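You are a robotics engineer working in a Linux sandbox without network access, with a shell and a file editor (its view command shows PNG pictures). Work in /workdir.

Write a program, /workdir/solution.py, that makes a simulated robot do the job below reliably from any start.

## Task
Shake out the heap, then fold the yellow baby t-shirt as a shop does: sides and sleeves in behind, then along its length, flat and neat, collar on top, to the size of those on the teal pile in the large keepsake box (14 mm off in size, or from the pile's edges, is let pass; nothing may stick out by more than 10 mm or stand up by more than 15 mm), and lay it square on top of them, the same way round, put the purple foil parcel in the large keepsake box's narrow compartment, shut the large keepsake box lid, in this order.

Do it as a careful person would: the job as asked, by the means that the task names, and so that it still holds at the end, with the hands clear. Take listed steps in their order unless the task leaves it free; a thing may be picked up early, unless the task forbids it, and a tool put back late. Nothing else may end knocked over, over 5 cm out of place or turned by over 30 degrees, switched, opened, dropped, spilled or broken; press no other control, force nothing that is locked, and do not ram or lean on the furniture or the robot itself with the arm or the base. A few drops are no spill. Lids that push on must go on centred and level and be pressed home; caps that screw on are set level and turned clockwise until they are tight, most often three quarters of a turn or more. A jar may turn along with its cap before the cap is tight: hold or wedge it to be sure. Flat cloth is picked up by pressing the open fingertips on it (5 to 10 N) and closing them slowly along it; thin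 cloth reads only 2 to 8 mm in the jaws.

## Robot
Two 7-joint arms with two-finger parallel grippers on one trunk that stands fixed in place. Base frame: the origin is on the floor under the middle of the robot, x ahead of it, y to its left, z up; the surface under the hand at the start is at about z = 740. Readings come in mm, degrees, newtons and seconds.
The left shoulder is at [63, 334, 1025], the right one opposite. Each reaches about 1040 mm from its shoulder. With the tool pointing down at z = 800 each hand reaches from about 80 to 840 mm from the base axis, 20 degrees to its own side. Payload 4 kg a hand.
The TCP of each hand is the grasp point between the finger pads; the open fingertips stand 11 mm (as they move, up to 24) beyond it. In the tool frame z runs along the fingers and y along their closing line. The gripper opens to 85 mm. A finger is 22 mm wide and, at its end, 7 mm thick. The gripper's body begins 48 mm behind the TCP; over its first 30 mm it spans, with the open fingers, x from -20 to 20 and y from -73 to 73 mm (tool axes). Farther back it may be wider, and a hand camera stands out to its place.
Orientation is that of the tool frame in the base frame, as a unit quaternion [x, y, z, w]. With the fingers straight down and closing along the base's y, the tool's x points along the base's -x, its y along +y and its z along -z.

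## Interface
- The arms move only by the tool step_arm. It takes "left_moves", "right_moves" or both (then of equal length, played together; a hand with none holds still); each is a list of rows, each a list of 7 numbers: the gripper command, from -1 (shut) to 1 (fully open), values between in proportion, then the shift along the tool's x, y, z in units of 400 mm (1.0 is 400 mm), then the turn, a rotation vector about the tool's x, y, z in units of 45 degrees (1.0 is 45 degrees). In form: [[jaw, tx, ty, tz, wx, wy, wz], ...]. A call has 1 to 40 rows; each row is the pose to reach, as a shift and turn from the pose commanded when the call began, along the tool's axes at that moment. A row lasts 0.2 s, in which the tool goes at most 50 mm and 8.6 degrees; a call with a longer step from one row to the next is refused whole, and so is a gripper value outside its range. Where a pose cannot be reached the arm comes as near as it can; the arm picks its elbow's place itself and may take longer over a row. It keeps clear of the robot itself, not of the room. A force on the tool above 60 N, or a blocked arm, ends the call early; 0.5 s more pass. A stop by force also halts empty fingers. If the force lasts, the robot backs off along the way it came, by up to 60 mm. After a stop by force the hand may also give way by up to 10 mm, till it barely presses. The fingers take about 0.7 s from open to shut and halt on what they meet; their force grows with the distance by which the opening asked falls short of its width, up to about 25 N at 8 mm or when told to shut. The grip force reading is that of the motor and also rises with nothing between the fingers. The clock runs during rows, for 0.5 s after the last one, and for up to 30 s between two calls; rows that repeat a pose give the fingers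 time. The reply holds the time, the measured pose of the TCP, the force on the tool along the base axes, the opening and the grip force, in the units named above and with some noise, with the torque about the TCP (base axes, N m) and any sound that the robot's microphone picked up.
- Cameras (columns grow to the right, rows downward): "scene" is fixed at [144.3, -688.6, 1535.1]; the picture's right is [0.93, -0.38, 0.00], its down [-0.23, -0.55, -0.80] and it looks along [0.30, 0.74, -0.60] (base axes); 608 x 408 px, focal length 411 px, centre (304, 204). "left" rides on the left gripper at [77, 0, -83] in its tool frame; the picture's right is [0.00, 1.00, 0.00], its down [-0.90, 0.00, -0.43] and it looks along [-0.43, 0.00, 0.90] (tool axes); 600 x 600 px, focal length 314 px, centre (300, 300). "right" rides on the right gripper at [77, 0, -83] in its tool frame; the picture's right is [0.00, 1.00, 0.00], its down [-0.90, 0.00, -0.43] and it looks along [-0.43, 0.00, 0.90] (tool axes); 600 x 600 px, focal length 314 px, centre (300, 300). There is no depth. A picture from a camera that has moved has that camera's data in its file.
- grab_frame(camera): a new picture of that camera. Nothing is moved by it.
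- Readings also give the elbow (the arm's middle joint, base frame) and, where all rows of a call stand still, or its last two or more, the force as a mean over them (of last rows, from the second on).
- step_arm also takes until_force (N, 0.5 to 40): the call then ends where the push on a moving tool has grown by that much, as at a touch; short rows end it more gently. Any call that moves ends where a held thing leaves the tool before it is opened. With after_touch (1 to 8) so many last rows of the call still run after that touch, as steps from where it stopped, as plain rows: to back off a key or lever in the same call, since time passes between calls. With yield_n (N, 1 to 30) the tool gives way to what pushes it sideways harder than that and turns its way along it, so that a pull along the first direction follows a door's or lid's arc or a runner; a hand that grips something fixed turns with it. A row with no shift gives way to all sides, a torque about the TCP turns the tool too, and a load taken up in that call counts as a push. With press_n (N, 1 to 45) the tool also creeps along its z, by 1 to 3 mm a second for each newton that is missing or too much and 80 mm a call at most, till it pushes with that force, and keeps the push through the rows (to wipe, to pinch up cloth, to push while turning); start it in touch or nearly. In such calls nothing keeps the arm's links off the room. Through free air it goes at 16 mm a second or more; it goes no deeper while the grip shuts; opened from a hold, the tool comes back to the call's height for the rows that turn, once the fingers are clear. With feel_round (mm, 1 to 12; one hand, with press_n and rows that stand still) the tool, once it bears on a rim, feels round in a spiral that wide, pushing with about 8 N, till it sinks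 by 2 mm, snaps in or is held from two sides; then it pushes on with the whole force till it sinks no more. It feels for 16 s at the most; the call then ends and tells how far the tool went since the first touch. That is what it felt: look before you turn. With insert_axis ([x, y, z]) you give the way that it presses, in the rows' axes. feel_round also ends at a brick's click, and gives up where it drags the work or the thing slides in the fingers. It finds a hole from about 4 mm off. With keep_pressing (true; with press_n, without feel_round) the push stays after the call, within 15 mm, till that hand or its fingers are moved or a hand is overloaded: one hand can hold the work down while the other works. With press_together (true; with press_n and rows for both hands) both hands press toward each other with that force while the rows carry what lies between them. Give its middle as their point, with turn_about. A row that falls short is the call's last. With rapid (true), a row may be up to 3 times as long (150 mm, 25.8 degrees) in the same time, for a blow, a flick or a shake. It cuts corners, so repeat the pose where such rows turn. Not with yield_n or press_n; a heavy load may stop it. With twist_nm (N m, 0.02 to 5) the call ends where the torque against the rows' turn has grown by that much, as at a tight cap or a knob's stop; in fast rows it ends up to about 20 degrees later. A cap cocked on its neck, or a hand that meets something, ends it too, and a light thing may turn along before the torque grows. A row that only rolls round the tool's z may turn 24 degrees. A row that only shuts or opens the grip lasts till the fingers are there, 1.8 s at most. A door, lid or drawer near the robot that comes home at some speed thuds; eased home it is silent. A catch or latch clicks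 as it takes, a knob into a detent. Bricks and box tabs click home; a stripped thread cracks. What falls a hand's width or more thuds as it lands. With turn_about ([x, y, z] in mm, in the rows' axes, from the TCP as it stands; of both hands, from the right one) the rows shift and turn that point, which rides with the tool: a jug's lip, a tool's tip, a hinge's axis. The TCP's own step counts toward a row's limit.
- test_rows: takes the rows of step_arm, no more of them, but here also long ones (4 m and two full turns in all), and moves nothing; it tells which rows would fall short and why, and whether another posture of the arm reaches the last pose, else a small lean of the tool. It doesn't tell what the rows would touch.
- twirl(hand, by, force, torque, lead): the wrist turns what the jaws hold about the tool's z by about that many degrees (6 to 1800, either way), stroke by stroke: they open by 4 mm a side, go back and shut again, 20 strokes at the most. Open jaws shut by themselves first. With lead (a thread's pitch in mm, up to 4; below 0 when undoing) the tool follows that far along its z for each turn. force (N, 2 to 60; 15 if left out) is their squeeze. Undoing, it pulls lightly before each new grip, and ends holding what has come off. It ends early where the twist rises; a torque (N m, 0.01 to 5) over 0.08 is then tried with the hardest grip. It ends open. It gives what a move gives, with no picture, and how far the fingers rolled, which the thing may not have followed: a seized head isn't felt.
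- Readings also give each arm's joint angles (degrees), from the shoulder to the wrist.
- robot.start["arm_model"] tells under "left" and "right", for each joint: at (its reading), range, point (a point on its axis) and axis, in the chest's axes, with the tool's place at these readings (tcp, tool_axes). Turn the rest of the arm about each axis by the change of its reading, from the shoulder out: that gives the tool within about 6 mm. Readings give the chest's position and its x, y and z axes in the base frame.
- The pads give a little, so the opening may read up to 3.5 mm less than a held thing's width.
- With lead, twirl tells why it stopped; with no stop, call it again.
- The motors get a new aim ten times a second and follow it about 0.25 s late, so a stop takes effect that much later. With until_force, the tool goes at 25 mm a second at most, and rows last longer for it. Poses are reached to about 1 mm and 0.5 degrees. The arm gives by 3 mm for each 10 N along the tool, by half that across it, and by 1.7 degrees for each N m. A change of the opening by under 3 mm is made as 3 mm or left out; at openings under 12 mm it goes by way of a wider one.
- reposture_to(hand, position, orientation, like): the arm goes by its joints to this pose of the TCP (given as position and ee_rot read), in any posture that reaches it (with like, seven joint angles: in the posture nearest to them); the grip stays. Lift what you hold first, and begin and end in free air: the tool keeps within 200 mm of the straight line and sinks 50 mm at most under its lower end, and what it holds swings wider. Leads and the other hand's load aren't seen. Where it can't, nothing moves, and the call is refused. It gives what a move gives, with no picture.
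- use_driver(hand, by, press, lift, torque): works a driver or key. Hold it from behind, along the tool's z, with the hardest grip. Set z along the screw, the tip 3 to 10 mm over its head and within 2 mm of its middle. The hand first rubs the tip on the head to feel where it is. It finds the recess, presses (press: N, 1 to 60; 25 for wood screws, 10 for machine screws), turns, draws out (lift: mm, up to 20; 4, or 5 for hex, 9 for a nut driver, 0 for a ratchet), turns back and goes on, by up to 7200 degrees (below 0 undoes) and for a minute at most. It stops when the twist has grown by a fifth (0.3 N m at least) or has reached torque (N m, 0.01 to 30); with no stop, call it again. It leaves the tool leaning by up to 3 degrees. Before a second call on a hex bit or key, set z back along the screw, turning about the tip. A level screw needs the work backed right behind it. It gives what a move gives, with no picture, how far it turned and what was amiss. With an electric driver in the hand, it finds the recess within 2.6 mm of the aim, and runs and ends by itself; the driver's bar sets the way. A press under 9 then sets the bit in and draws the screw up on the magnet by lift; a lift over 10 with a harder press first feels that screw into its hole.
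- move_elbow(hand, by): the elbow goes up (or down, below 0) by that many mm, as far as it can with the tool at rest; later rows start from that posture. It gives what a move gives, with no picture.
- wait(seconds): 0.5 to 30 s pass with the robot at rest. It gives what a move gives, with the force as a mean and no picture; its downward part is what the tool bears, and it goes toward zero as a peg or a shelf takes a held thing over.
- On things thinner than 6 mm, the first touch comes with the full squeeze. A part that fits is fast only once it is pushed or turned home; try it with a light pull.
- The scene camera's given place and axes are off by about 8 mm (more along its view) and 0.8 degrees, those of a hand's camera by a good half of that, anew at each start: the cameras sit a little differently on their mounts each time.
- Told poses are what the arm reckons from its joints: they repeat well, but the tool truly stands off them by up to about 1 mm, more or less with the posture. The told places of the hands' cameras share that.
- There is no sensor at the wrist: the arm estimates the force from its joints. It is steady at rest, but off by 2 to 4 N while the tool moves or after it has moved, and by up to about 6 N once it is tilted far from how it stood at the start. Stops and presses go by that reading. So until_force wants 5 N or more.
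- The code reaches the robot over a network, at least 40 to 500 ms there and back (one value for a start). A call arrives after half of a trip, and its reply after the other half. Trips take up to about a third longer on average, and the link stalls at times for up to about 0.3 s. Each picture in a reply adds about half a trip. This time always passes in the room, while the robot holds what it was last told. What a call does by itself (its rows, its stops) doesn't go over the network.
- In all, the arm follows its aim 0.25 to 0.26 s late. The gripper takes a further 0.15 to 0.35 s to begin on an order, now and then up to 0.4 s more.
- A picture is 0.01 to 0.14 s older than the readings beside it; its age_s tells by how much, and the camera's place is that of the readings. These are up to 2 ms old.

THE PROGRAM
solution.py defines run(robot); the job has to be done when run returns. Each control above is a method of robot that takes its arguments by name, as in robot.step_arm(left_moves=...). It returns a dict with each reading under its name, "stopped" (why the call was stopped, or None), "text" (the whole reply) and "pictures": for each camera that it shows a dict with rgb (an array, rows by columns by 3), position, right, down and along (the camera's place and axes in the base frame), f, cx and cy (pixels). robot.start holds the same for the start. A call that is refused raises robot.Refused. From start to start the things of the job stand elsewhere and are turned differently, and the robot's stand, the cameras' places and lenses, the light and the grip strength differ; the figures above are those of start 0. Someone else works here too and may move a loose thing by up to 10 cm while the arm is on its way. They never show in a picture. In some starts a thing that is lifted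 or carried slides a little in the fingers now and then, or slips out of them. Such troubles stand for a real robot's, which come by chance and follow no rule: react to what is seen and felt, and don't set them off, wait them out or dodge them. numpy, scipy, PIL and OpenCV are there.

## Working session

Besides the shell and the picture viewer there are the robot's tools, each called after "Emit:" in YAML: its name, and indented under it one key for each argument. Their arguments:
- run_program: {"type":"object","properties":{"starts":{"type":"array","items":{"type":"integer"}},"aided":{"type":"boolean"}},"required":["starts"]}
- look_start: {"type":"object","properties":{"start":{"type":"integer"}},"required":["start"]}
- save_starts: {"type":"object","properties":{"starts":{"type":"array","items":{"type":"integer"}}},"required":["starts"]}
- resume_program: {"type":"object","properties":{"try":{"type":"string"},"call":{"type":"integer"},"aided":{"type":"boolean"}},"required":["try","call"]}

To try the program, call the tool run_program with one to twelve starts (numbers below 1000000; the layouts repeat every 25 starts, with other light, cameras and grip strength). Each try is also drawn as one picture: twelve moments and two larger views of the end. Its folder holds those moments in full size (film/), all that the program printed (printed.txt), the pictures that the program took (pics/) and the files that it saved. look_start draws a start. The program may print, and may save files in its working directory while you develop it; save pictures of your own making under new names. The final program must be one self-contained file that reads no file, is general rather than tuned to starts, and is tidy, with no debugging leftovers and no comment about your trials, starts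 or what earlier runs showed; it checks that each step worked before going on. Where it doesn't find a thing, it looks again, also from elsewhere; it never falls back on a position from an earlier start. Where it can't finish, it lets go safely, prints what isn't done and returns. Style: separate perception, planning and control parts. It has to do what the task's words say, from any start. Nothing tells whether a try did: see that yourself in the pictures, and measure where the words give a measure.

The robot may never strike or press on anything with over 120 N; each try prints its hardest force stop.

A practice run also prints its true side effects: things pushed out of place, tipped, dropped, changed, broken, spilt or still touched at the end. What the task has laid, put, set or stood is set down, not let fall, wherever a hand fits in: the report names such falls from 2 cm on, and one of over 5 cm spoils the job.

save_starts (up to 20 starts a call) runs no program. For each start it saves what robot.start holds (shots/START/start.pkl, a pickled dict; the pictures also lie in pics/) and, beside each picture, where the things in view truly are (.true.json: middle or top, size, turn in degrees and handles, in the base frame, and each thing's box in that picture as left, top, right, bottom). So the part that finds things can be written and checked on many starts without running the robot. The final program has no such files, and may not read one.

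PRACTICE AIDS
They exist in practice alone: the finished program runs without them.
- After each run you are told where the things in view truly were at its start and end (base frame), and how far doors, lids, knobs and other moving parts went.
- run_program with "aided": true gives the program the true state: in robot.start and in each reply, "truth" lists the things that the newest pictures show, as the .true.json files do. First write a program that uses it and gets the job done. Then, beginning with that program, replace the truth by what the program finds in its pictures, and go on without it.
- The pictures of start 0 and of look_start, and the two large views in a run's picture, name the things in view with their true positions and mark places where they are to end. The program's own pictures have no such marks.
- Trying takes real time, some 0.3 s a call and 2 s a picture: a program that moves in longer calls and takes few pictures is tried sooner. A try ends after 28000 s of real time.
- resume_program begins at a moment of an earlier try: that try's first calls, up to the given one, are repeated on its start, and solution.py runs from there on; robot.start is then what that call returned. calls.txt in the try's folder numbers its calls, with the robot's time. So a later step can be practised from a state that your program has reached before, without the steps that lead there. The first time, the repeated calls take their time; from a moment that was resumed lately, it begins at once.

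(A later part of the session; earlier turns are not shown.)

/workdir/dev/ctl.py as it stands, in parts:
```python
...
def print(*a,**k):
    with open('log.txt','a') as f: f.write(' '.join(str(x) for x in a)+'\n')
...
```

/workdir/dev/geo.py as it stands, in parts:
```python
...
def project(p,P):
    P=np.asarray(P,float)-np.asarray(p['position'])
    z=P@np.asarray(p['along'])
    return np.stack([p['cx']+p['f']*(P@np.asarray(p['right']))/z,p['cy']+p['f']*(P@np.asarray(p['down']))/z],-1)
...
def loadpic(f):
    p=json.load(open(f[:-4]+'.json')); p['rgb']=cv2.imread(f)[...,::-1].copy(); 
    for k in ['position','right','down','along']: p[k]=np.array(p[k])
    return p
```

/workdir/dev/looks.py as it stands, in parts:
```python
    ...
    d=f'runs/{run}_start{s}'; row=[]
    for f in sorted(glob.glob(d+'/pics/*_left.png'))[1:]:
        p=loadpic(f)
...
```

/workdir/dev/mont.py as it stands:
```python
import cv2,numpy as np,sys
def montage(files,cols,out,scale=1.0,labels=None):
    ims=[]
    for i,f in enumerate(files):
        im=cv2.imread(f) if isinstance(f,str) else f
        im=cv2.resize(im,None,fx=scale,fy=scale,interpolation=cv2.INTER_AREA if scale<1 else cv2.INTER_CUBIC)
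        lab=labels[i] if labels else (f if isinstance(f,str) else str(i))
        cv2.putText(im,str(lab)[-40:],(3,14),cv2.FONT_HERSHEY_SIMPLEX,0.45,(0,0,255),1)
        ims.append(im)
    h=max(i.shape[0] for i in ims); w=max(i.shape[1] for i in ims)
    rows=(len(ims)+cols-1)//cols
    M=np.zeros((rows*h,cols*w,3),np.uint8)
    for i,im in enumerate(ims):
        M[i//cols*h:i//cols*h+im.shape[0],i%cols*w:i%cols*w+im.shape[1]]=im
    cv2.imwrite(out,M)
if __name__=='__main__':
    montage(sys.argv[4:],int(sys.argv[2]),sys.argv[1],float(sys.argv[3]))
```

View /workdir/view/a.png

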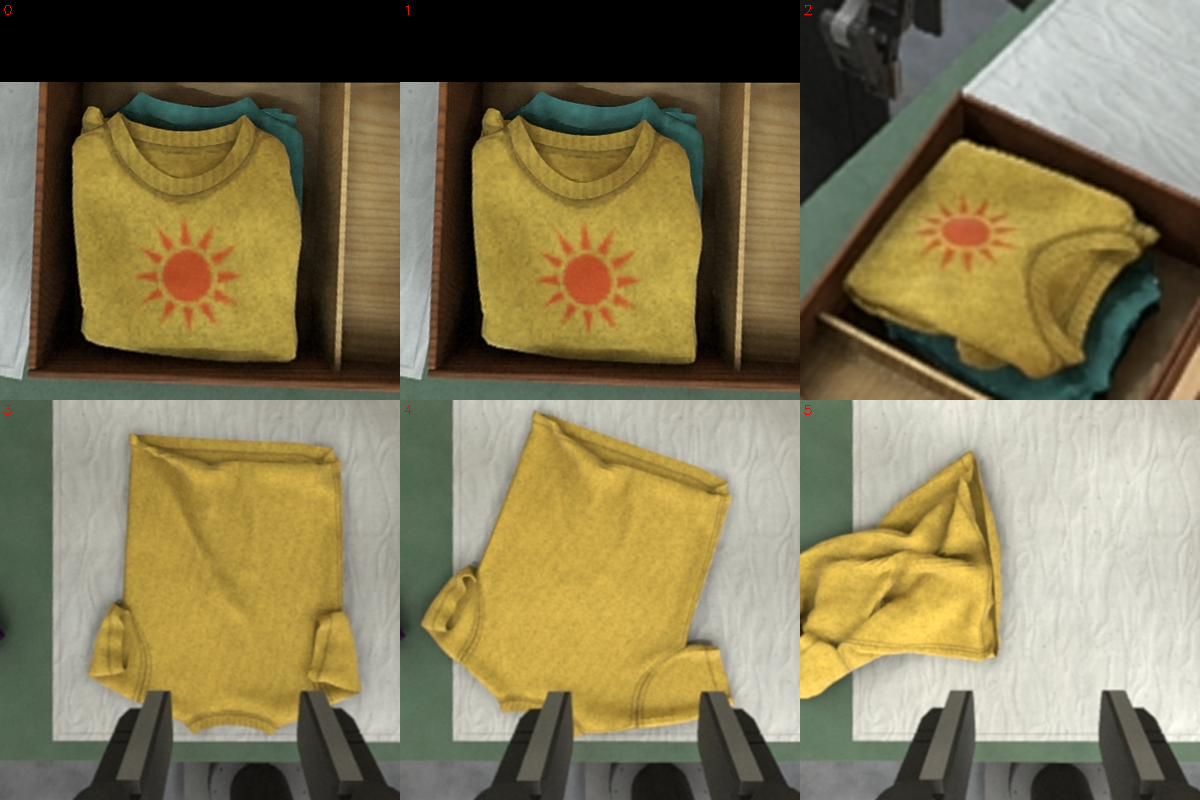

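```bash
cd /workdir; python3 - <<'E'
import sys,glob; sys.path.insert(0,'/workdir/dev')
from geo import *
from mont import montage
ims=[];lab=[]
for s in (72,222,272,322):
    fs=sorted(glob.glob(f'runs/006_start{s}/pics/*_scene.png'))
    for f in fs[1:4]: ims.append(cv2.imread(f)[0:220,130:370]); lab.append(f[14:])
montage(ims,6,'view/a.png',1.2,lab)
E
for s in 72 222 272 322; do grep shirt runs/006_start$s/log.txt | sed -n 5p | grep -o "'own.*"; done
```

```text
'own_corners': [[414.0, 212.0, 1130.0], [414.0, -36.0, 1131.0], [385.0, -66.0, 867.0], [381.0, 237.0, 858.0]], 'lies_open': 0.15, 'neck': [402.0, 67.0, 801.0]}
'own_corners': [[421.0, 214.0, 1138.0], [413.0, -35.0, 1139.0], [405.0, -46.0, 884.0], [430.0, 245.0, 873.0]], 'lies_open': 0.18, 'neck': [442.0, 77.0, 821.0]}
'own_corners': [[415.0, 216.0, 1129.0], [415.0, -38.0, 1139.0], [418.0, -93.0, 872.0], [414.0, 242.0, 859.0]], 'lies_open': 0.17, 'neck': [415.0, 71.0, 801.0]}
'own_corners': [[415.0, 211.0, 1131.0], [411.0, -32.0, 1135.0], [419.0, -24.0, 881.0], [406.0, 228.0, 875.0]], 'lies_open': 0.16, 'neck': [438.0, 79.0, 821.0]}
```

View /workdir/view/a.png

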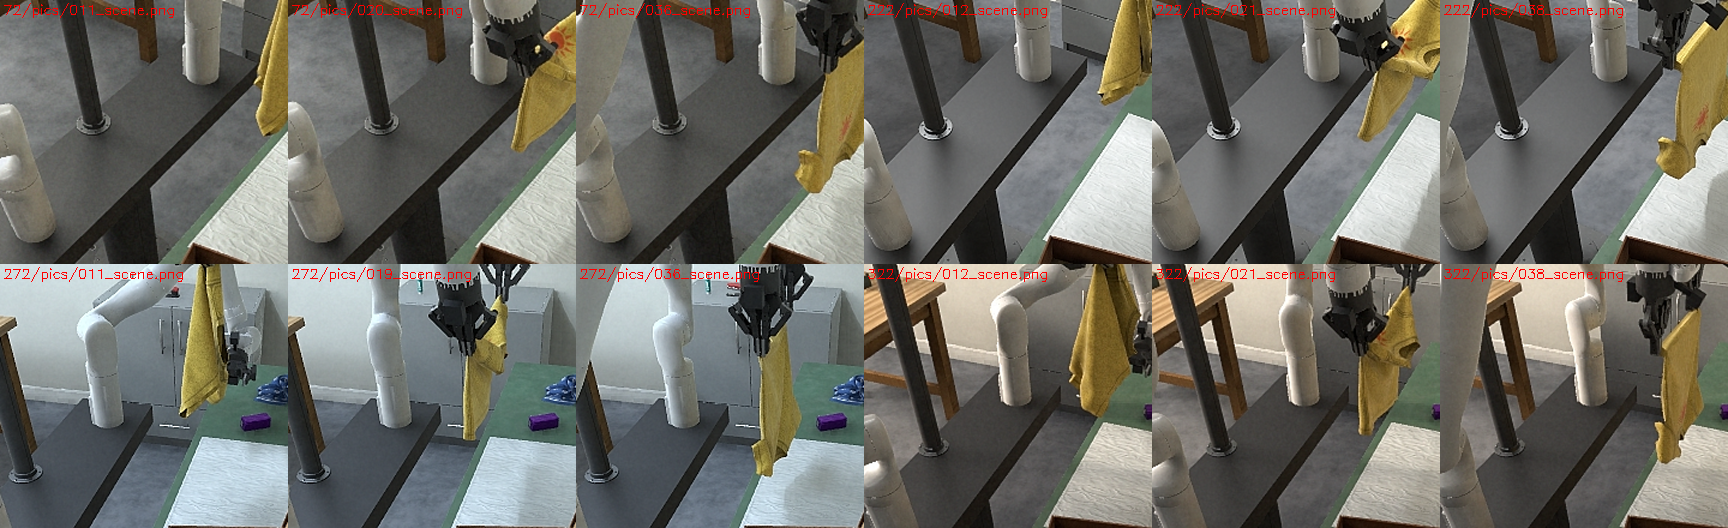

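```bash
cd /workdir; python3 - <<'E'
import sys,glob,re; sys.path.insert(0,'/workdir/dev')
from geo import *
from mont import montage
ims=[];lab=[]
for d in sorted(glob.glob('runs/006_start*')+glob.glob('runs/007_start*')):
    l=[l for l in open(d+'/log.txt') if 'shirt' in l][0]; t=eval(l[l.index('{'):]); H=np.array([450,40,1290])
    print(d[5:],[(np.array(o)-H).astype(int).tolist() for o in t['own_corners']+[t['neck']]])
    f=sorted(glob.glob(d+'/pics/*_left.png'))[1]; p=loadpic(f); im=cv2.imread(f)
    for o,c in zip(t['own_corners'],[(255,0,0),(255,0,0),(0,0,255),(0,0,255)]): cv2.circle(im,tuple(int(v) for v in project(p,o)),5,c,2)
    ims.append(im[0:420,150:450]); lab.append(d[5:])
montage(ims[::2],6,'view/a.png',.9,lab[::2])
E
```

```text
006_start122 [[-74, -8, -360], [0, 17, -241], [-3, -12, 3], [27, 25, -341], [7, -47, -142]]
006_start147 [[-72, 22, -368], [12, 37, -242], [1, -8, -2], [36, 53, -348], [15, -38, -156]]
006_start172 [[-73, 18, -363], [2, -19, -241], [1, -6, 0], [47, 18, -347], [3, -53, -151]]
006_start197 [[-15, -44, -322], [-20, 46, -197], [1, -5, -2], [-34, 62, -330], [56, 6, -144]]
006_start222 [[-47, 2, -305], [16, 50, -181], [-4, -11, 9], [-9, 89, -315], [48, -20, -144]]
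006_start247 [[-74, 22, -308], [13, 23, -188], [0, -8, -1], [28, 69, -323], [33, -40, -145]]
006_start272 [[-63, -32, -330], [-9, 60, -199], [0, -9, 0], [3, 69, -334], [22, -31, -149]]
006_start297 [[3, -42, -324], [-48, 43, -196], [0, -5, -2], [-38, 56, -330], [55, 12, -144]]
006_start322 [[-18, -59, -322], [-43, 33, -197], [0, -4, -2], [-19, 60, -329], [59, 3, -139]]
006_start47 [[-68, 41, -363], [13, 28, -242], [0, -6, -2], [49, 39, -345], [-6, -39, -155]]
006_start72 [[-5, -50, -320], [-18, 55, -194], [0, -6, -2], [-39, 73, -328], [51, 6, -148]]
006_start97 [[-66, 53, -364], [18, 36, -240], [0, -4, -2], [51, 44, -347], [-1, -39, -159]]
007_start347 [[-66, 59, -366], [32, 45, -239], [0, -4, -4], [48, 39, -350], [-13, -35, -159]]
007_start372 [[-64, 54, -361], [12, 39, -240], [0, -7, -1], [50, 41, -346], [8, -44, -157]]
007_start397 [[-25, -73, -322], [-25, 34, -201], [1, -4, -2], [-27, 40, -333], [54, -3, -141]]
007_start422 [[-1, -36, -326], [-47, 49, -197], [1, -5, -2], [-24, 74, -330], [54, 2, -146]]
007_start447 [[-12, -40, -329], [-29, 56, -199], [1, -6, -2], [-23, 72, -334], [54, -3, -150]]
007_start472 [[-66, 4, -364], [-1, 43, -241], [0, -5, -2], [25, 76, -343], [48, -16, -155]]
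007_start497 [[-58, 39, -354], [6, 60, -230], [1, -6, -3], [42, 56, -333], [13, -37, -144]]
007_start522 [[-66, 57, -362], [11, 15, -242], [1, -5, -2], [52, 34, -347], [-1, -47, -156]]
007_start547 [[-64, 56, -365], [10, 32, -243], [1, -7, -1], [56, 36, -343], [-6, -34, -152]]
007_start572 [[-39, -29, -328], [-11, 57, -195], [0, -6, -2], [-14, 81, -329], [41, -10, -147]]
007_start597 [[2, -51, -324], [-40, 36, -199], [1, -6, -2], [-43, 52, -330], [50, 8, -145]]
007_start622 [[-33, -43, -326], [-13, 54, -197], [1, -5, -2], [-13, 71, -331], [45, -16, -146]]
```

View /workdir/view/a.png

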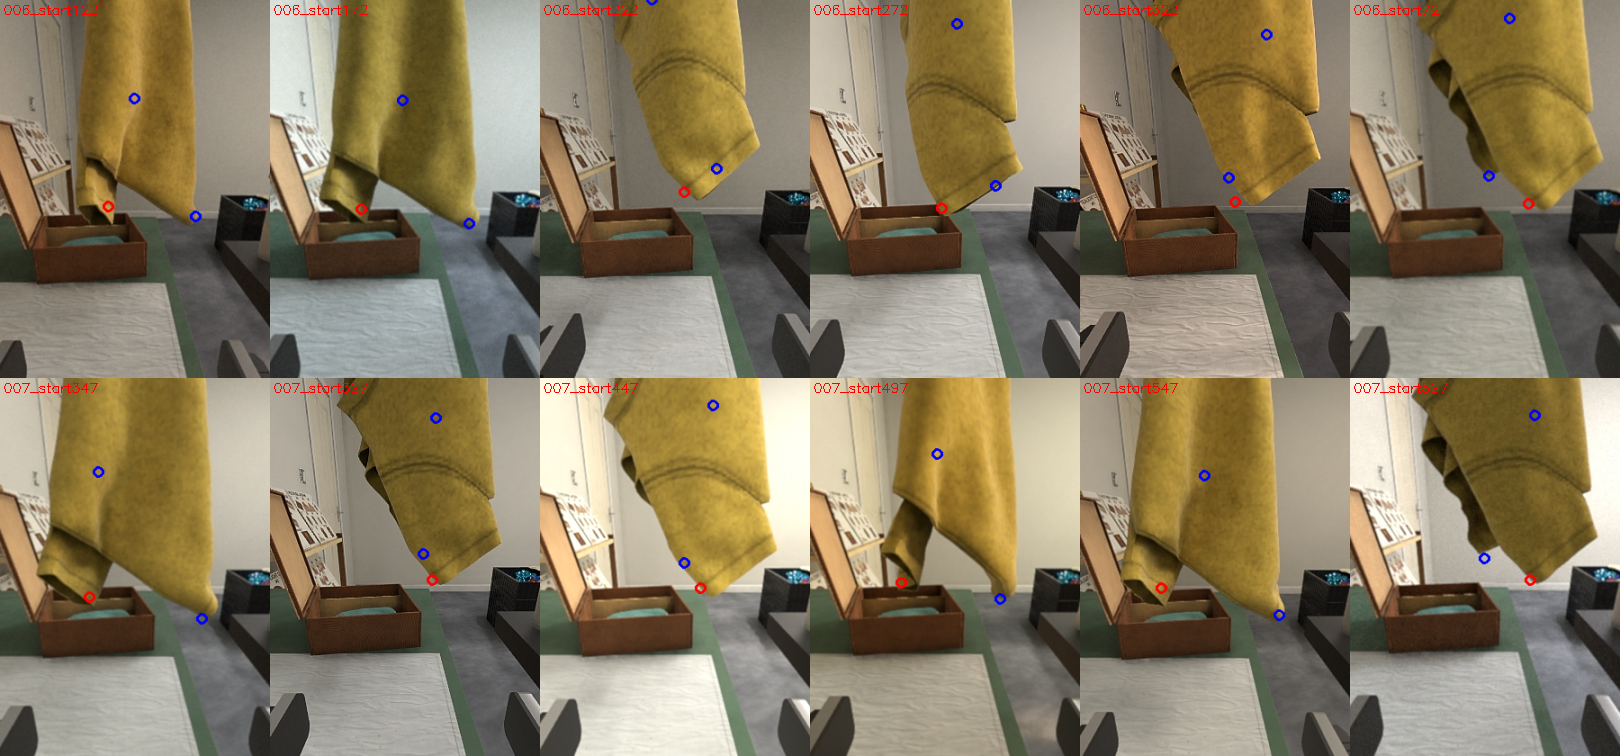

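```bash
cd /workdir; ls; ls dev runs | head -100; wc -l dev/*.py; cat dev/ctl.py
```

```text
dev
pics
runs
shots
solution.py
start0
view
dev:
__pycache__
ctl.py
dry.py
exp005.py
exp006.py
exp007.py
fake.py
geo.py
kin.py
lastpics.py
looks.py
mont.py
summ.py
t1.py
t2.py
t3.py
t4.py
t5.py

runs:
003_start0
004_start17
004_start22
004_start4
004_start6
005_start104
005_start129
005_start154
005_start179
005_start204
005_start229
005_start254
005_start279
005_start29
005_start4
005_start54
005_start79
006_start122
006_start147
006_start172
006_start197
006_start222
006_start247
006_start272
006_start297
006_start322
006_start47
006_start72
006_start97
007_start347
007_start372
007_start397
007_start422
007_start447
007_start472
007_start497
007_start522
007_start547
007_start572
007_start597
007_start622
008_start397
009_start347
  115 dev/ctl.py
   13 dev/dry.py
   42 dev/exp005.py
   56 dev/exp006.py
  126 dev/exp007.py
   40 dev/fake.py
   30 dev/geo.py
   35 dev/kin.py
   12 dev/lastpics.py
   15 dev/looks.py
   17 dev/mont.py
    9 dev/summ.py
   19 dev/t1.py
   18 dev/t2.py
   22 dev/t3.py
   16 dev/t4.py
   14 dev/t5.py
  599 total
import numpy as np, time, json, pickle, os, re
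from scipy.spatial.transform import Rotation as Rot
from kin import Kin
np.set_printoptions(precision=1,suppress=True,linewidth=200)
HANDS=('left','right'); TIP=24.0
def print(*a,**k):
    with open('log.txt','a') as f: f.write(' '.join(str(x) for x in a)+'\n')
def runno(): return int(os.path.basename(os.getcwd()).split('_')[0])
def wrap(a): return (a+180)%360-180
def hdir(a): return np.array([np.cos(np.radians(a)),np.sin(np.radians(a)),0.])
def azim(v): return np.degrees(np.arctan2(v[1],v[0]))
def P(p,psi,lean=0.,ld=0.): return np.r_[p,psi,lean*hdir(ld)[:2]].astype(float)
def rot(x): return Rot.from_rotvec([x[5],-x[4],0],degrees=True)*Rot.from_euler('z',x[3]+180,degrees=True)*Rot.from_quat([0,1,0,0])
def tcp(x): return x[:3]-TIP*rot(x).apply([0,0,1])
def up(x,dz): return x+np.array([0,0,dz,0,0,0])
def at(x,p): return np.r_[p,x[3:]]
def J(mm): return float(np.clip(mm/42.5-1,-1,1))
def ext(w): return 24-13*(w/85)**2.6
def startno(): return int(re.search(r'start(\d+)',os.getcwd()).group(1))
class Arms:
    def __init__(s,robot):
        s.r=robot; s.last=robot.start; s.t0=time.time()
        st=robot.start if 'arm_model' in robot.start else pickle.load(open('/workdir/shots/0/start.pkl','rb'))
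        s.K={h:Kin(st,h) for h in HANDS}
        s.w={h:(s.last[h+'_gripper_width'] if s.last[h+'_grip_force']<1.5 else 0.) for h in HANDS}
        s.x={}; s.sync()
    def q(s,h): return np.array(s.last[h+'_joint angles'])
    def measured(s,h):
        R=Rot.from_quat(s.last[h+'_ee_rot']); z=R.apply([0,0,1]); p=np.array(s.last[h+'_position'])+TIP*z
        lean=np.degrees(np.arccos(np.clip(-z[2],-1,1))); x=P(p,0,lean,azim(z))
        x[3]=azim((Rot.from_rotvec([x[5],-x[4],0],degrees=True).inv()*R).apply([1,0,0]))
        phi=s.phi(h,x); g=phi+s.q(h)[6]*(1 if h=='right' else -1)
        x[3]=g+wrap(x[3]-g); return x
    def phi(s,h,x): return azim(x[:3]-333*rot(x).apply([0,0,1])-s.K[h].shoulder)
    def unwrap(s,h,x):
        x=np.array(x,float); phi=s.phi(h,x); x[3]=phi+wrap(x[3]-phi); return x
    def sync(s,hands=HANDS):
        for h in hands: s.x[h]=s.measured(h)
    def solve(s,h,x):
        sg=1 if h=='right' else -1; phi=s.phi(h,x)
        return s.K[h].ik(tcp(x),rot(x).as_matrix(),[sg*phi,35,0,70,0,70,sg*wrap(x[3]-phi)])
    def track(s,h,xs,q=None):
        q=s.q(h) if q is None else q
        for i,x in enumerate(xs):
            q,ok=s.K[h].ik(tcp(x),rot(x).as_matrix(),q,iters=12,margin=0.5)
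            if not ok: return q,i
        return q,None
    def row(s,h,x,w):
        R0=rot(s.x[h]); d=R0.inv().apply(tcp(x)-tcp(s.x[h]))/400; r=(R0.inv()*rot(x)).as_rotvec(degrees=True)/45
        return [J(w)]+[float(v) for v in d]+[float(v) for v in r]
    def play(s,paths,**kw):
        n=max(len(v) for v in paths.values())
        paths={h:list(v)+[v[-1]]*(n-len(v)) for h,v in paths.items()}
        for h,v in paths.items():
            q,bad=s.track(h,[x for x,_ in v])
            if bad is not None: print('   !! model: row',bad,'of',n,h,'unreachable',q,v[bad][0])
        for i in range(0,n,40):
            a={h+'_moves':[s.row(h,*x) for x in v[i:i+40]] for h,v in paths.items()}
            t=time.time(); s.last=s.r.step_arm(**a,**kw)
            short=[l for l in s.last['text'].split('\n') if 'reach' in l or 'sound' in l or 'short' in l or 'left the' in l]
            for h,v in paths.items(): s.x[h],s.w[h]=v[i:i+40][-1]
            s.log('step %d %s real %.0f'%(min(40,n-i),kw or '',time.time()-t),paths.keys())
            if short: print('   !!',short)
            if s.last['stopped'] or any('reach' in l for l in short):
                s.sync(paths.keys()); break
        return s.last
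    def log(s,m,hands=HANDS):
        L=s.last
        print('[%.1f|%.0f] %s'%(L['t'],time.time()-s.t0,m),'STOP '+str(L['stopped']) if L['stopped'] else '',*['%s%s e%s F%s w%.1f g%.1f'%(h[0],s.measured(h),(s.measured(h)-s.x[h])[:3],L[h+'_ft_force'],L[h+'_gripper_width'],L[h+'_grip_force']) for h in hands],flush=True)
    @staticmethod
    def count(a,b,speed,rspeed):
        ang=np.hypot(abs(b[3]-a[3]),np.linalg.norm(b[4:]-a[4:]))
        return int(max(1,np.ceil((np.linalg.norm(b[:3]-a[:3])+0.4*np.linalg.norm(b[4:]-a[4:]))/speed),np.ceil(ang*1.04/rspeed)))
    def rows(s,ways,speed=40,rspeed=7.5,w=None,hold=0):
        K=len(next(iter(ways.values()))); cur={h:s.x[h] for h in ways}; out={h:[] for h in ways}
        for k in range(K):
            n=max(s.count(cur[h],ways[h][k],speed,rspeed) for h in ways)
            for h in ways:
                ww=s.w[h] if w is None else (w.get(h,s.w[h]) if isinstance(w,dict) else w)
                out[h]+=[(cur[h]+(ways[h][k]-cur[h])*(i+1)/n,ww) for i in range(n)]; cur[h]=ways[h][k]
        return {h:v+[v[-1]]*hold for h,v in out.items()}
    def go(s,ways,speed=40,rspeed=7.5,w=None,hold=0,**kw): return s.play(s.rows(ways,speed,rspeed,w,hold),**kw)
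    def repost(s,h,x):
        x=s.unwrap(h,x); q,ok=s.solve(h,x); t=time.time()
        s.last=s.r.reposture_to(hand=h,position=tcp(x).tolist(),orientation=rot(x).as_quat().tolist(),like=q.tolist())
        s.x[h]=x; s.log('reposture real %.0f'%(time.time()-t),[h]); print('     ',q,ok,s.q(h))
    def travel(s,ways,w=None,**kw):
        ways={h:[s.unwrap(h,x) for x in v] for h,v in ways.items()}
        for h in ways:
            q,bad=s.track(h,[x for x,_ in s.rows({h:ways[h]})[h]])
            if bad is not None:
                k=max(0,len(ways[h])-2); s.repost(h,ways[h][k]); ways[h]=[ways[h][k]]*(k+1)+ways[h][k+1:]
        return s.go(ways,w=w,**kw)
    def pic(s,cam):
        s.lastpic=s.r.grab_frame(camera=cam); return s.lastpic['pictures'][cam]
    def truth(s,name,r=None):
        for t in (r or s.last).get('truth',[]):
            if t['name']==name: return t
    def shirt(s,cam):
        s.pic(cam); t=s.truth('yellow baby t-shirt',s.lastpic)
        print('      shirt',t and {k:t[k] for k in t if k not in('name','box')}); return t
    def pinch(s,goals,w=40,press=2.5,steps=(28,16,0),slide=None):
        """goals: pose with z = surface; hands stand above"""
        def low(x,ww,extra=0):
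            lean=np.radians(np.linalg.norm(x[4:])); z=rot(x).apply([0,0,1])
            return at(x,x[:3]+z*(24-ext(ww))+[0,0,11*np.sin(lean)-press+extra])
        r=s.rows({h:[low(x,w,25)] for h,x in goals.items()},w=w)
        for h,x in goals.items():
            r[h]+=[(low(x,w,e),w) for e in (14,7,3,0,0)]
            for ww in steps:
                sl=np.zeros(6)
                if slide: sl[:3]=slide[h]*(w-ww)/w
                r[h].append((low(x,ww)+sl,ww))
            r[h].append(r[h][-1])
        return s.play(r)
```

```bash
cd /workdir; cat dev/exp007.py; cat dev/kin.py; cat dev/geo.py
```

```text
import sys,os; sys.path.insert(0,'/workdir/dev')
from ctl import *
E,YC=315,90
SG={'left':1,'right':-1}
SH=[(50,0,0),(50,0,0),(-50,0,0),(50,0,0),(-50,0,0),(50,0,0),(0,0,0),(0,0,0)]
def shake(A): A.play({h:[(at(A.x[h],A.x[h][:3]+d),0) for d in SH] for h in HANDS},rapid=True)
def look(A,tag):
    A.robot_tag=tag
    A.go({'left':[up(A.x['left'],70),P([E+190,YC,1060],0,20,0)],'right':[up(A.x['right'],70),P([E+60,YC-280,1000],60)]},w=40,speed=48)
    print('LOOK',tag,len(os.listdir('pics')) if os.path.exists('pics') else ''); return A.shirt('left')
def first(A):
    t=A.truth('yellow baby t-shirt'); c=np.array(t['centre']); hy=azim(np.array(t['neck'])-c)
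    u,v=hdir(hy),hdir(hy+90)
    g=c+u*38-v*78; g[2]=741; psi=hy+100
    A.repost('right',P([g[0]-80,g[1],1080],psi)); A.repost('left',P([450,330,1080],-90))
    A.travel({'right':[P([g[0],g[1],900],psi)],'left':[P([450,300,1000],-90,45,-90)]},w={'right':40})
    A.pinch({'right':P(g,psi)},w=40)
    H=P([450,40,1290],90,55,70)
    A.go({'right':[P([g[0]-20,g[1],900],psi),P([430,g[1]+30,1200],psi,30,-10),P([400,-250,1290],60,55,40),H],
          'left':[A.x['left'],P([450,300,1000],-90,60,-90),P([450,280,980],-90,80,-90),P([450,260,940],-90,90,-90)]},speed=48,hold=5)
    t=A.shirt('left'); o=np.array(t['own_corners']); tip=o[3]+[0,0,12]
    G=P(tip+[0,-20,0],-90,90,-90)
    A.go({'left':[at(G,G[:3]+[0,90,0]),G]},w=60,speed=30)
    A.play({'left':[(G,0)]*2})
    D=np.linalg.norm(A.x['left'][:3]-A.x['right'][:3]); print('D',D)
    A.go({h:[P([E+100,YC+SG[h]*D/2,1150],-90*SG[h],20,-90*SG[h])] for h in HANDS})
    shake(A)
    way=[(E+10,1100),(E+30,1030),(E+270,790),(E+320,765),(E+330,750)]
    A.go({h:[P([x,YC+SG[h]*D/2,z],-90*SG[h],10,-90*SG[h]) for x,z in way] for h in HANDS},speed=40)
    A.play({h:[(A.x[h],45)] for h in HANDS})
def second(A,t,turn,inset):
    o=np.array(t['own_corners'])[:2]; o=o[np.argsort(-o[:,1])]; o[:,2]=741
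    ac=hdir(azim(o[0]-o[1])); a=azim(ac)-90; out=-hdir(a)
    G={'left':P(o[0]+out*inset-ac*3,a-90),'right':P(o[1]+out*inset+ac*3,a+90)}
    A.go({h:[up(G[h],60)] for h in HANDS},w=36,speed=48)
    A.pinch(G,w=36,steps=(24,14,0)); A.pic('left')
    D=np.linalg.norm(G['left'][:3]-G['right'][:3]); print('D',D)
    def both(way,**k): A.go({h:[P([x,YC+SG[h]*D/2,z],G[h][3]-a,l,0) for x,z,l in way] for h in HANDS},**k)
    both([(E+130,900,0),(E+100,1130,10)]); shake(A)
    if turn: both([(E-30,1100,0),(E-30,950,0),(E+80,830,0),(E+320,775,0),(E+385,755,0),(E+400,746,0)])
    else: both([(E+460,1130,50),(E+450,1060,45),(E+150,800,10),(E+70,760,0),(E+50,746,0)])
    A.play({h:[(A.x[h],36)] for h in HANDS})
class Frame:
    def __init__(s,t):
        o=np.array(t['own_corners']); n=np.array(t['neck']); m=o[:2].mean(0)
        s.S=hdir(azim(m-n)); s.a=azim(s.S); s.o=n-12*s.S; s.o[2]=741
        if s.S[0]<0: s.a=wrap(s.a+180)
        s.T=hdir(s.a+90)
        c=np.array([s.st(p) for p in o]); s.hem=dict(zip(HANDS,c[:2][np.argsort(-c[:2,1])])); s.sl=dict(zip(HANDS,c[2:][np.argsort(-c[2:,1])]))
        print('frame',s.o,s.a,s.hem,s.sl)
    def st(s,p): return np.array([(p-s.o)@s.S,(p-s.o)@s.T])
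    def p(s,a,b,z=0): return s.o+a*s.S+b*s.T+[0,0,z]
def arc(a,b,hf,z1):
    d=np.linalg.norm((b-a)[:2]); return [a+(b-a)*f+np.array([0,0,zz,0,0,0]) for f,zz in((.08,.22*d*hf),(.3,.42*d*hf),(.55,.46*d*hf),(.85,.25*d*hf+z1),(1,z1))]
def flip(A,moves,hf=1.,z1=7,w=32,speed=25):
    A.travel({h:[up(A.x[h],max(0,800-A.x[h][2])),up(a,60)] for h,(a,b) in moves.items()},w=w,speed=48)
    A.pinch({h:a for h,(a,b) in moves.items()},w=w,steps=(w*.65,14,0))
    A.go({h:arc(a,b,hf,z1) for h,(a,b) in moves.items()},speed=speed)
    A.play({h:[(A.x[h],26)] for h in moves})
    A.go({h:[at(A.x[h],A.x[h][:3]+12*hdir(azim(b-a))+[0,0,3]),at(A.x[h],A.x[h][:3]+20*hdir(azim(b-a))+[0,0,60])] for h,(a,b) in moves.items()},speed=30)
W=77
def side(F,h,which,psi,lean=0,ld=0):
    g=SG[h]; s,t=(F.sl[h]+[14,-4*g]) if which=='sl' else (F.hem[h]+[-4,5*g])
    return P(F.p(s,t),F.a+psi,lean,F.a+ld),P(F.p(s,g*2*W-t+g*6),F.a+psi,lean,F.a+ld)
def away(A,h): A.go({h:[P([E+120,YC+SG[h]*300,950],0)]},speed=48)
def inbox(A):
    c=np.array([546,-295,784.]); return c,hdir(11),hdir(101),11
def run(robot):
    A=Arms(robot); V=startno()//25-13
    first(A); t=look(A,'lay1')
    second(A,t,V<8,[4,8][V%2]); t=look(A,'lay2'); F=Frame(t)
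    c,U,Vv,ba=inbox(A)
    if V<8:
        if V<2:
            away(A,'left'); flip(A,{'right':side(F,'right','sl',0)}); A.pic('scene'); away(A,'right')
            flip(A,{'left':side(F,'left','sl',0)}); t=look(A,'sleeves'); F.hem=Frame(t).hem
            flip(A,{h:side(F,h,'hem',0,20,-20*SG[h]*0) for h in ['left']}); away(A,'left'); flip(A,{h:side(F,h,'hem',0,20,0) for h in ['right']})
        elif V<4:
            away(A,'left'); flip(A,{'right':side(F,'right','hem',0,20,0)}); A.pic('scene'); flip(A,{'right':side(F,'right','sl',0)}); look(A,'right')
            flip(A,{'left':side(F,'left','hem',0,20,0)}); flip(A,{'left':side(F,'left','sl',0)})
        else:
            flip(A,{'right':side(F,'right','sl',90,40,90),'left':side(F,'right','hem',0,10,0)},hf=[1,.7][V%2]); look(A,'right')
            flip(A,{'right':side(F,'left','sl',90,35,90),'left':side(F,'left','hem',0)},hf=[1,.7][V%2])
        t=look(A,'sides'); L=np.mean([F.hem[h][0] for h in HANDS])+13
        def pair(s,tt,z=0,ln=20): return {h:P(F.p(s,SG[h]*tt,z),F.a-90*SG[h],ln,F.a-90*SG[h]) for h in HANDS}
        def pairo(s,tt,z=0,ln=20): return {h:P(F.p(s,SG[h]*tt,z),F.a+90*SG[h],ln,F.a-90*SG[h]) for h in HANDS}
        def pair(s,tt,z=0,ln=20): return {h:P(F.p(s,SG[h]*tt,z),F.a-90*SG[h],ln,F.a-90*SG[h]) for h in HANDS}
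        if V<6:
            a,b=pair(L-8,62,1,25),pair(20,62,0,25)
            flip(A,{h:(a[h],b[h]) for h in HANDS},hf=.9,z1=10,speed=35)
        else:
            a,b=pair(20,62,0,25),pair(L-28,62,0,25)
            flip(A,{h:(a[h],b[h]) for h in HANDS},hf=.9,z1=10,speed=35,w=40)
        t=look(A,'half')
        s0={0:20,1:16,2:L/2-10,3:L/2-6,4:24,5:14,6:L-30,7:L-24}[V]; G=pair(s0,62,3,25)
        A.go({h:[up(G[h],70)] for h in HANDS},w=44,speed=48); A.pinch(G,w=44,steps=(30,18,0)); A.pic('left')
        def bx(u,z,ln=0): return {h:P(c+u*U+SG[h]*62*Vv+[0,0,z],ba-90*SG[h],25,ba-90*SG[h])+np.r_[0,0,0,0,ln*U[:2]] for h in HANDS}
        mid=F.p(L/4 if V<6 else L*3/4,0)
        lift=[{h:at(G[h],G[h][:3]+(mid-F.p(s0,0))*f+[0,0,z]) for h in HANDS} for f,z in((.2,50),(1,170),(1,280))]
        if V in(2,3): way=lift+[bx(40,240,20),bx(75,190,25),bx(65,160,25),bx(-10,100,20),bx(-60,45,20),bx(-76,20,20)]
        else: way=lift+[bx(-80,240,10),bx(-80,160,10),bx(0,100,15),bx(50,45,20),bx(66,20,20)]
        A.go({h:[w[h] for w in way] for h in HANDS},speed=35); A.pic('scene')
    else:
        def under(h,ps,ds,hh):
            g=SG[h]; G={k:P(F.p(ps[k][0],g*W),F.a+ps[k][1],ps[k][2],F.a+ps[k][1]) for k in HANDS}
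            A.go({k:[up(G[k],60)] for k in HANDS},w=30,speed=48); A.pinch(G,w=30,steps=(20,14,0))
            way=[(-10,30),(-30,hh*.8),(-30,hh),(ds*.5,hh*.5),(ds-15,25),(ds,6)]
            A.go({k:[at(G[k],G[k][:3]+g*F.T*d+[0,0,z]) for d,z in way] for k in HANDS},speed=30)
            A.play({k:[(A.x[k],24)] for k in HANDS})
            A.go({k:[at(A.x[k],A.x[k][:3]+g*F.T*14+[0,0,2]),at(A.x[k],A.x[k][:3]+g*F.T*20+[0,0,50])] for k in HANDS})
        L=np.mean([F.hem[h][0] for h in HANDS])+13
        sa=[36,46][V%2]; hh=[140,110][V//2%2]
        under('left',{'left':(sa,0,15),'right':(L-16,0,0)},70,hh); t=look(A,'left'); F=Frame2(t,F)
        under('right',{'left':(sa,0,15),'right':(L-16,0,0)},70,hh); t=look(A,'sides'); F=Frame2(t,F)
        G={h:P(F.p(L/2,SG[h]*60,1),F.a-90*SG[h],25,F.a-90*SG[h]) for h in HANDS}
        A.go({h:[up(G[h],70)] for h in HANDS},w=36,speed=48); A.pinch(G,w=36,steps=(24,14,0))
        def bx(u,z,ln=0): return {h:P(c+u*U+SG[h]*60*Vv+[0,0,z],ba-90*SG[h],25,ba-90*SG[h])+np.r_[0,0,0,0,ln*U[:2]] for h in HANDS}
        way=[{h:up(G[h],z) for h in HANDS} for z in(100,290)]+[bx(40,250,20),bx(75,195,25),bx(65,160,25),bx(-10,100,20),bx(-60,45,25),bx(-76,16,30)]
        A.go({h:[w[h] for w in way[:3]] for h in HANDS},speed=35); A.pic('scene')
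        A.go({h:[w[h] for w in way[3:]] for h in HANDS},speed=30); A.pic('scene')
    A.play({h:[(A.x[h],30)] for h in HANDS})
    A.go({h:[at(A.x[h],A.x[h][:3]+[-10,0,90])] for h in HANDS})
    A.go({'left':[P([400,200,1000],-60)],'right':[P(c-90*U+[0,0,240],ba)]},w=60,speed=48)
    t=A.shirt('right'); A.pic('scene')
def Frame2(t,F):
    n=np.array(t['neck']); d=n-12*F.S-F.o; d[2]=0; F.o=F.o+d; return F
import numpy as np
from scipy.spatial.transform import Rotation as Rot
def skew(a): return np.array([[0,-a[2],a[1]],[a[2],0,-a[0]],[-a[1],a[0],0]])
def rotvec(R):
    v=np.array([R[2,1]-R[1,2],R[0,2]-R[2,0],R[1,0]-R[0,1]])/2; s=np.linalg.norm(v); c=(np.trace(R)-1)/2
    if c<-0.99: return Rot.from_matrix(R).as_rotvec()
    return v*(np.arctan2(s,c)/s) if s>1e-9 else v
class Kin:
    def __init__(s,start,hand):
        m=start['arm_model'][hand]; C=np.array(start['chest axes'],float).T; o=np.array(start['chest position'],float)
        s.at=np.array(m['at']); s.lo,s.hi=np.array(m['range']).T
        s.pt=np.array(m['point'])@C.T+o; ax=np.array(m['axis'])@C.T; s.ax=ax/np.linalg.norm(ax,axis=1)[:,None]
        s.tcp=C@np.array(m['tcp'])+o; s.R0=Rot.from_matrix(C@np.array(m['tool_axes']).T).as_matrix()
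        s.K=[skew(a) for a in s.ax]; s.K2=[k@k for k in s.K]; s.shoulder=s.pt[1]; s.hand=hand
    def fk(s,q):
        d=np.radians(np.asarray(q)-s.at); R=np.eye(3); t=np.zeros(3); P=np.empty((7,3)); A=np.empty((7,3))
        for i in range(7):
            P[i]=R@s.pt[i]+t; A[i]=R@s.ax[i]
            R=R@(np.eye(3)+np.sin(d[i])*s.K[i]+(1-np.cos(d[i]))*s.K2[i]); t=P[i]-R@s.pt[i]
        return R@s.tcp+t,R@s.R0,P,A
    def ik(s,p,R,q,iters=40,margin=3):
        q=np.array(q,float)
        for it in range(iters):
            p0,R0,P,A=s.fk(q); e=np.r_[(p-p0)/300,rotvec(R@R0.T)]
            n=np.linalg.norm(e)
            if n<5e-4: break
            Jm=np.vstack([np.cross(A,p0-P).T/300,A.T]); e=e*min(1,0.4/n)
            free=np.ones(7)
            for _ in range(3):
                Jf=Jm*free; dq=np.degrees(Jf.T@np.linalg.solve(Jf@Jf.T+1e-3*np.eye(6),e))
                stuck=((q>=s.hi-margin-1e-6)&(dq>0))|((q<=s.lo+margin+1e-6)&(dq<0))
                if not stuck.any(): break
                free[stuck]=0
            q=np.clip(q+dq,s.lo+margin,s.hi-margin)
        return q,n<3e-3
import numpy as np, cv2, pickle, json
def project(p,P):
    P=np.asarray(P,float)-np.asarray(p['position'])
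    z=P@np.asarray(p['along'])
    return np.stack([p['cx']+p['f']*(P@np.asarray(p['right']))/z,p['cy']+p['f']*(P@np.asarray(p['down']))/z],-1)
def backproject(p,uv,z):
    uv=np.asarray(uv,float)
    d=np.asarray(p['along'])+((uv[...,:1]-p['cx'])/p['f'])*np.asarray(p['right'])+((uv[...,1:2]-p['cy'])/p['f'])*np.asarray(p['down'])
    o=np.asarray(p['position'])
    return o+d*((z-o[2])/d[...,2:3])
def ortho(p,c,half,z,res=1.0,yaw=0):
    # picture with +x (rotated by yaw) up, +y left
    hx,hy=(half,half) if np.isscalar(half) else half
    a=np.arange(hx,-hx,-res); b=np.arange(hy,-hy,-res)
    A,B=np.meshgrid(a,b,indexing='ij')
    cs,sn=np.cos(np.radians(yaw)),np.sin(np.radians(yaw))
    P=np.stack([c[0]+cs*A-sn*B,c[1]+sn*A+cs*B,np.full_like(A,z)],-1)
    uv=project(p,P).astype(np.float32)
    return cv2.remap(np.ascontiguousarray(p['rgb'][...,::-1]),uv[...,0]-.5,uv[...,1]-.5,cv2.INTER_CUBIC)
def load(s):
    st=pickle.load(open(f'/workdir/shots/{s}/start.pkl','rb'))
    T={}
    for c in ['scene','left','right']:
        for t in json.load(open(f'/workdir/shots/{s}/pics/000_{c}.true.json'))['things']:
            T.setdefault(t['name'],t)
    return st,T
def loadpic(f):
    p=json.load(open(f[:-4]+'.json')); p['rgb']=cv2.imread(f)[...,::-1].copy(); 
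    for k in ['position','right','down','along']: p[k]=np.array(p[k])
    return p
```

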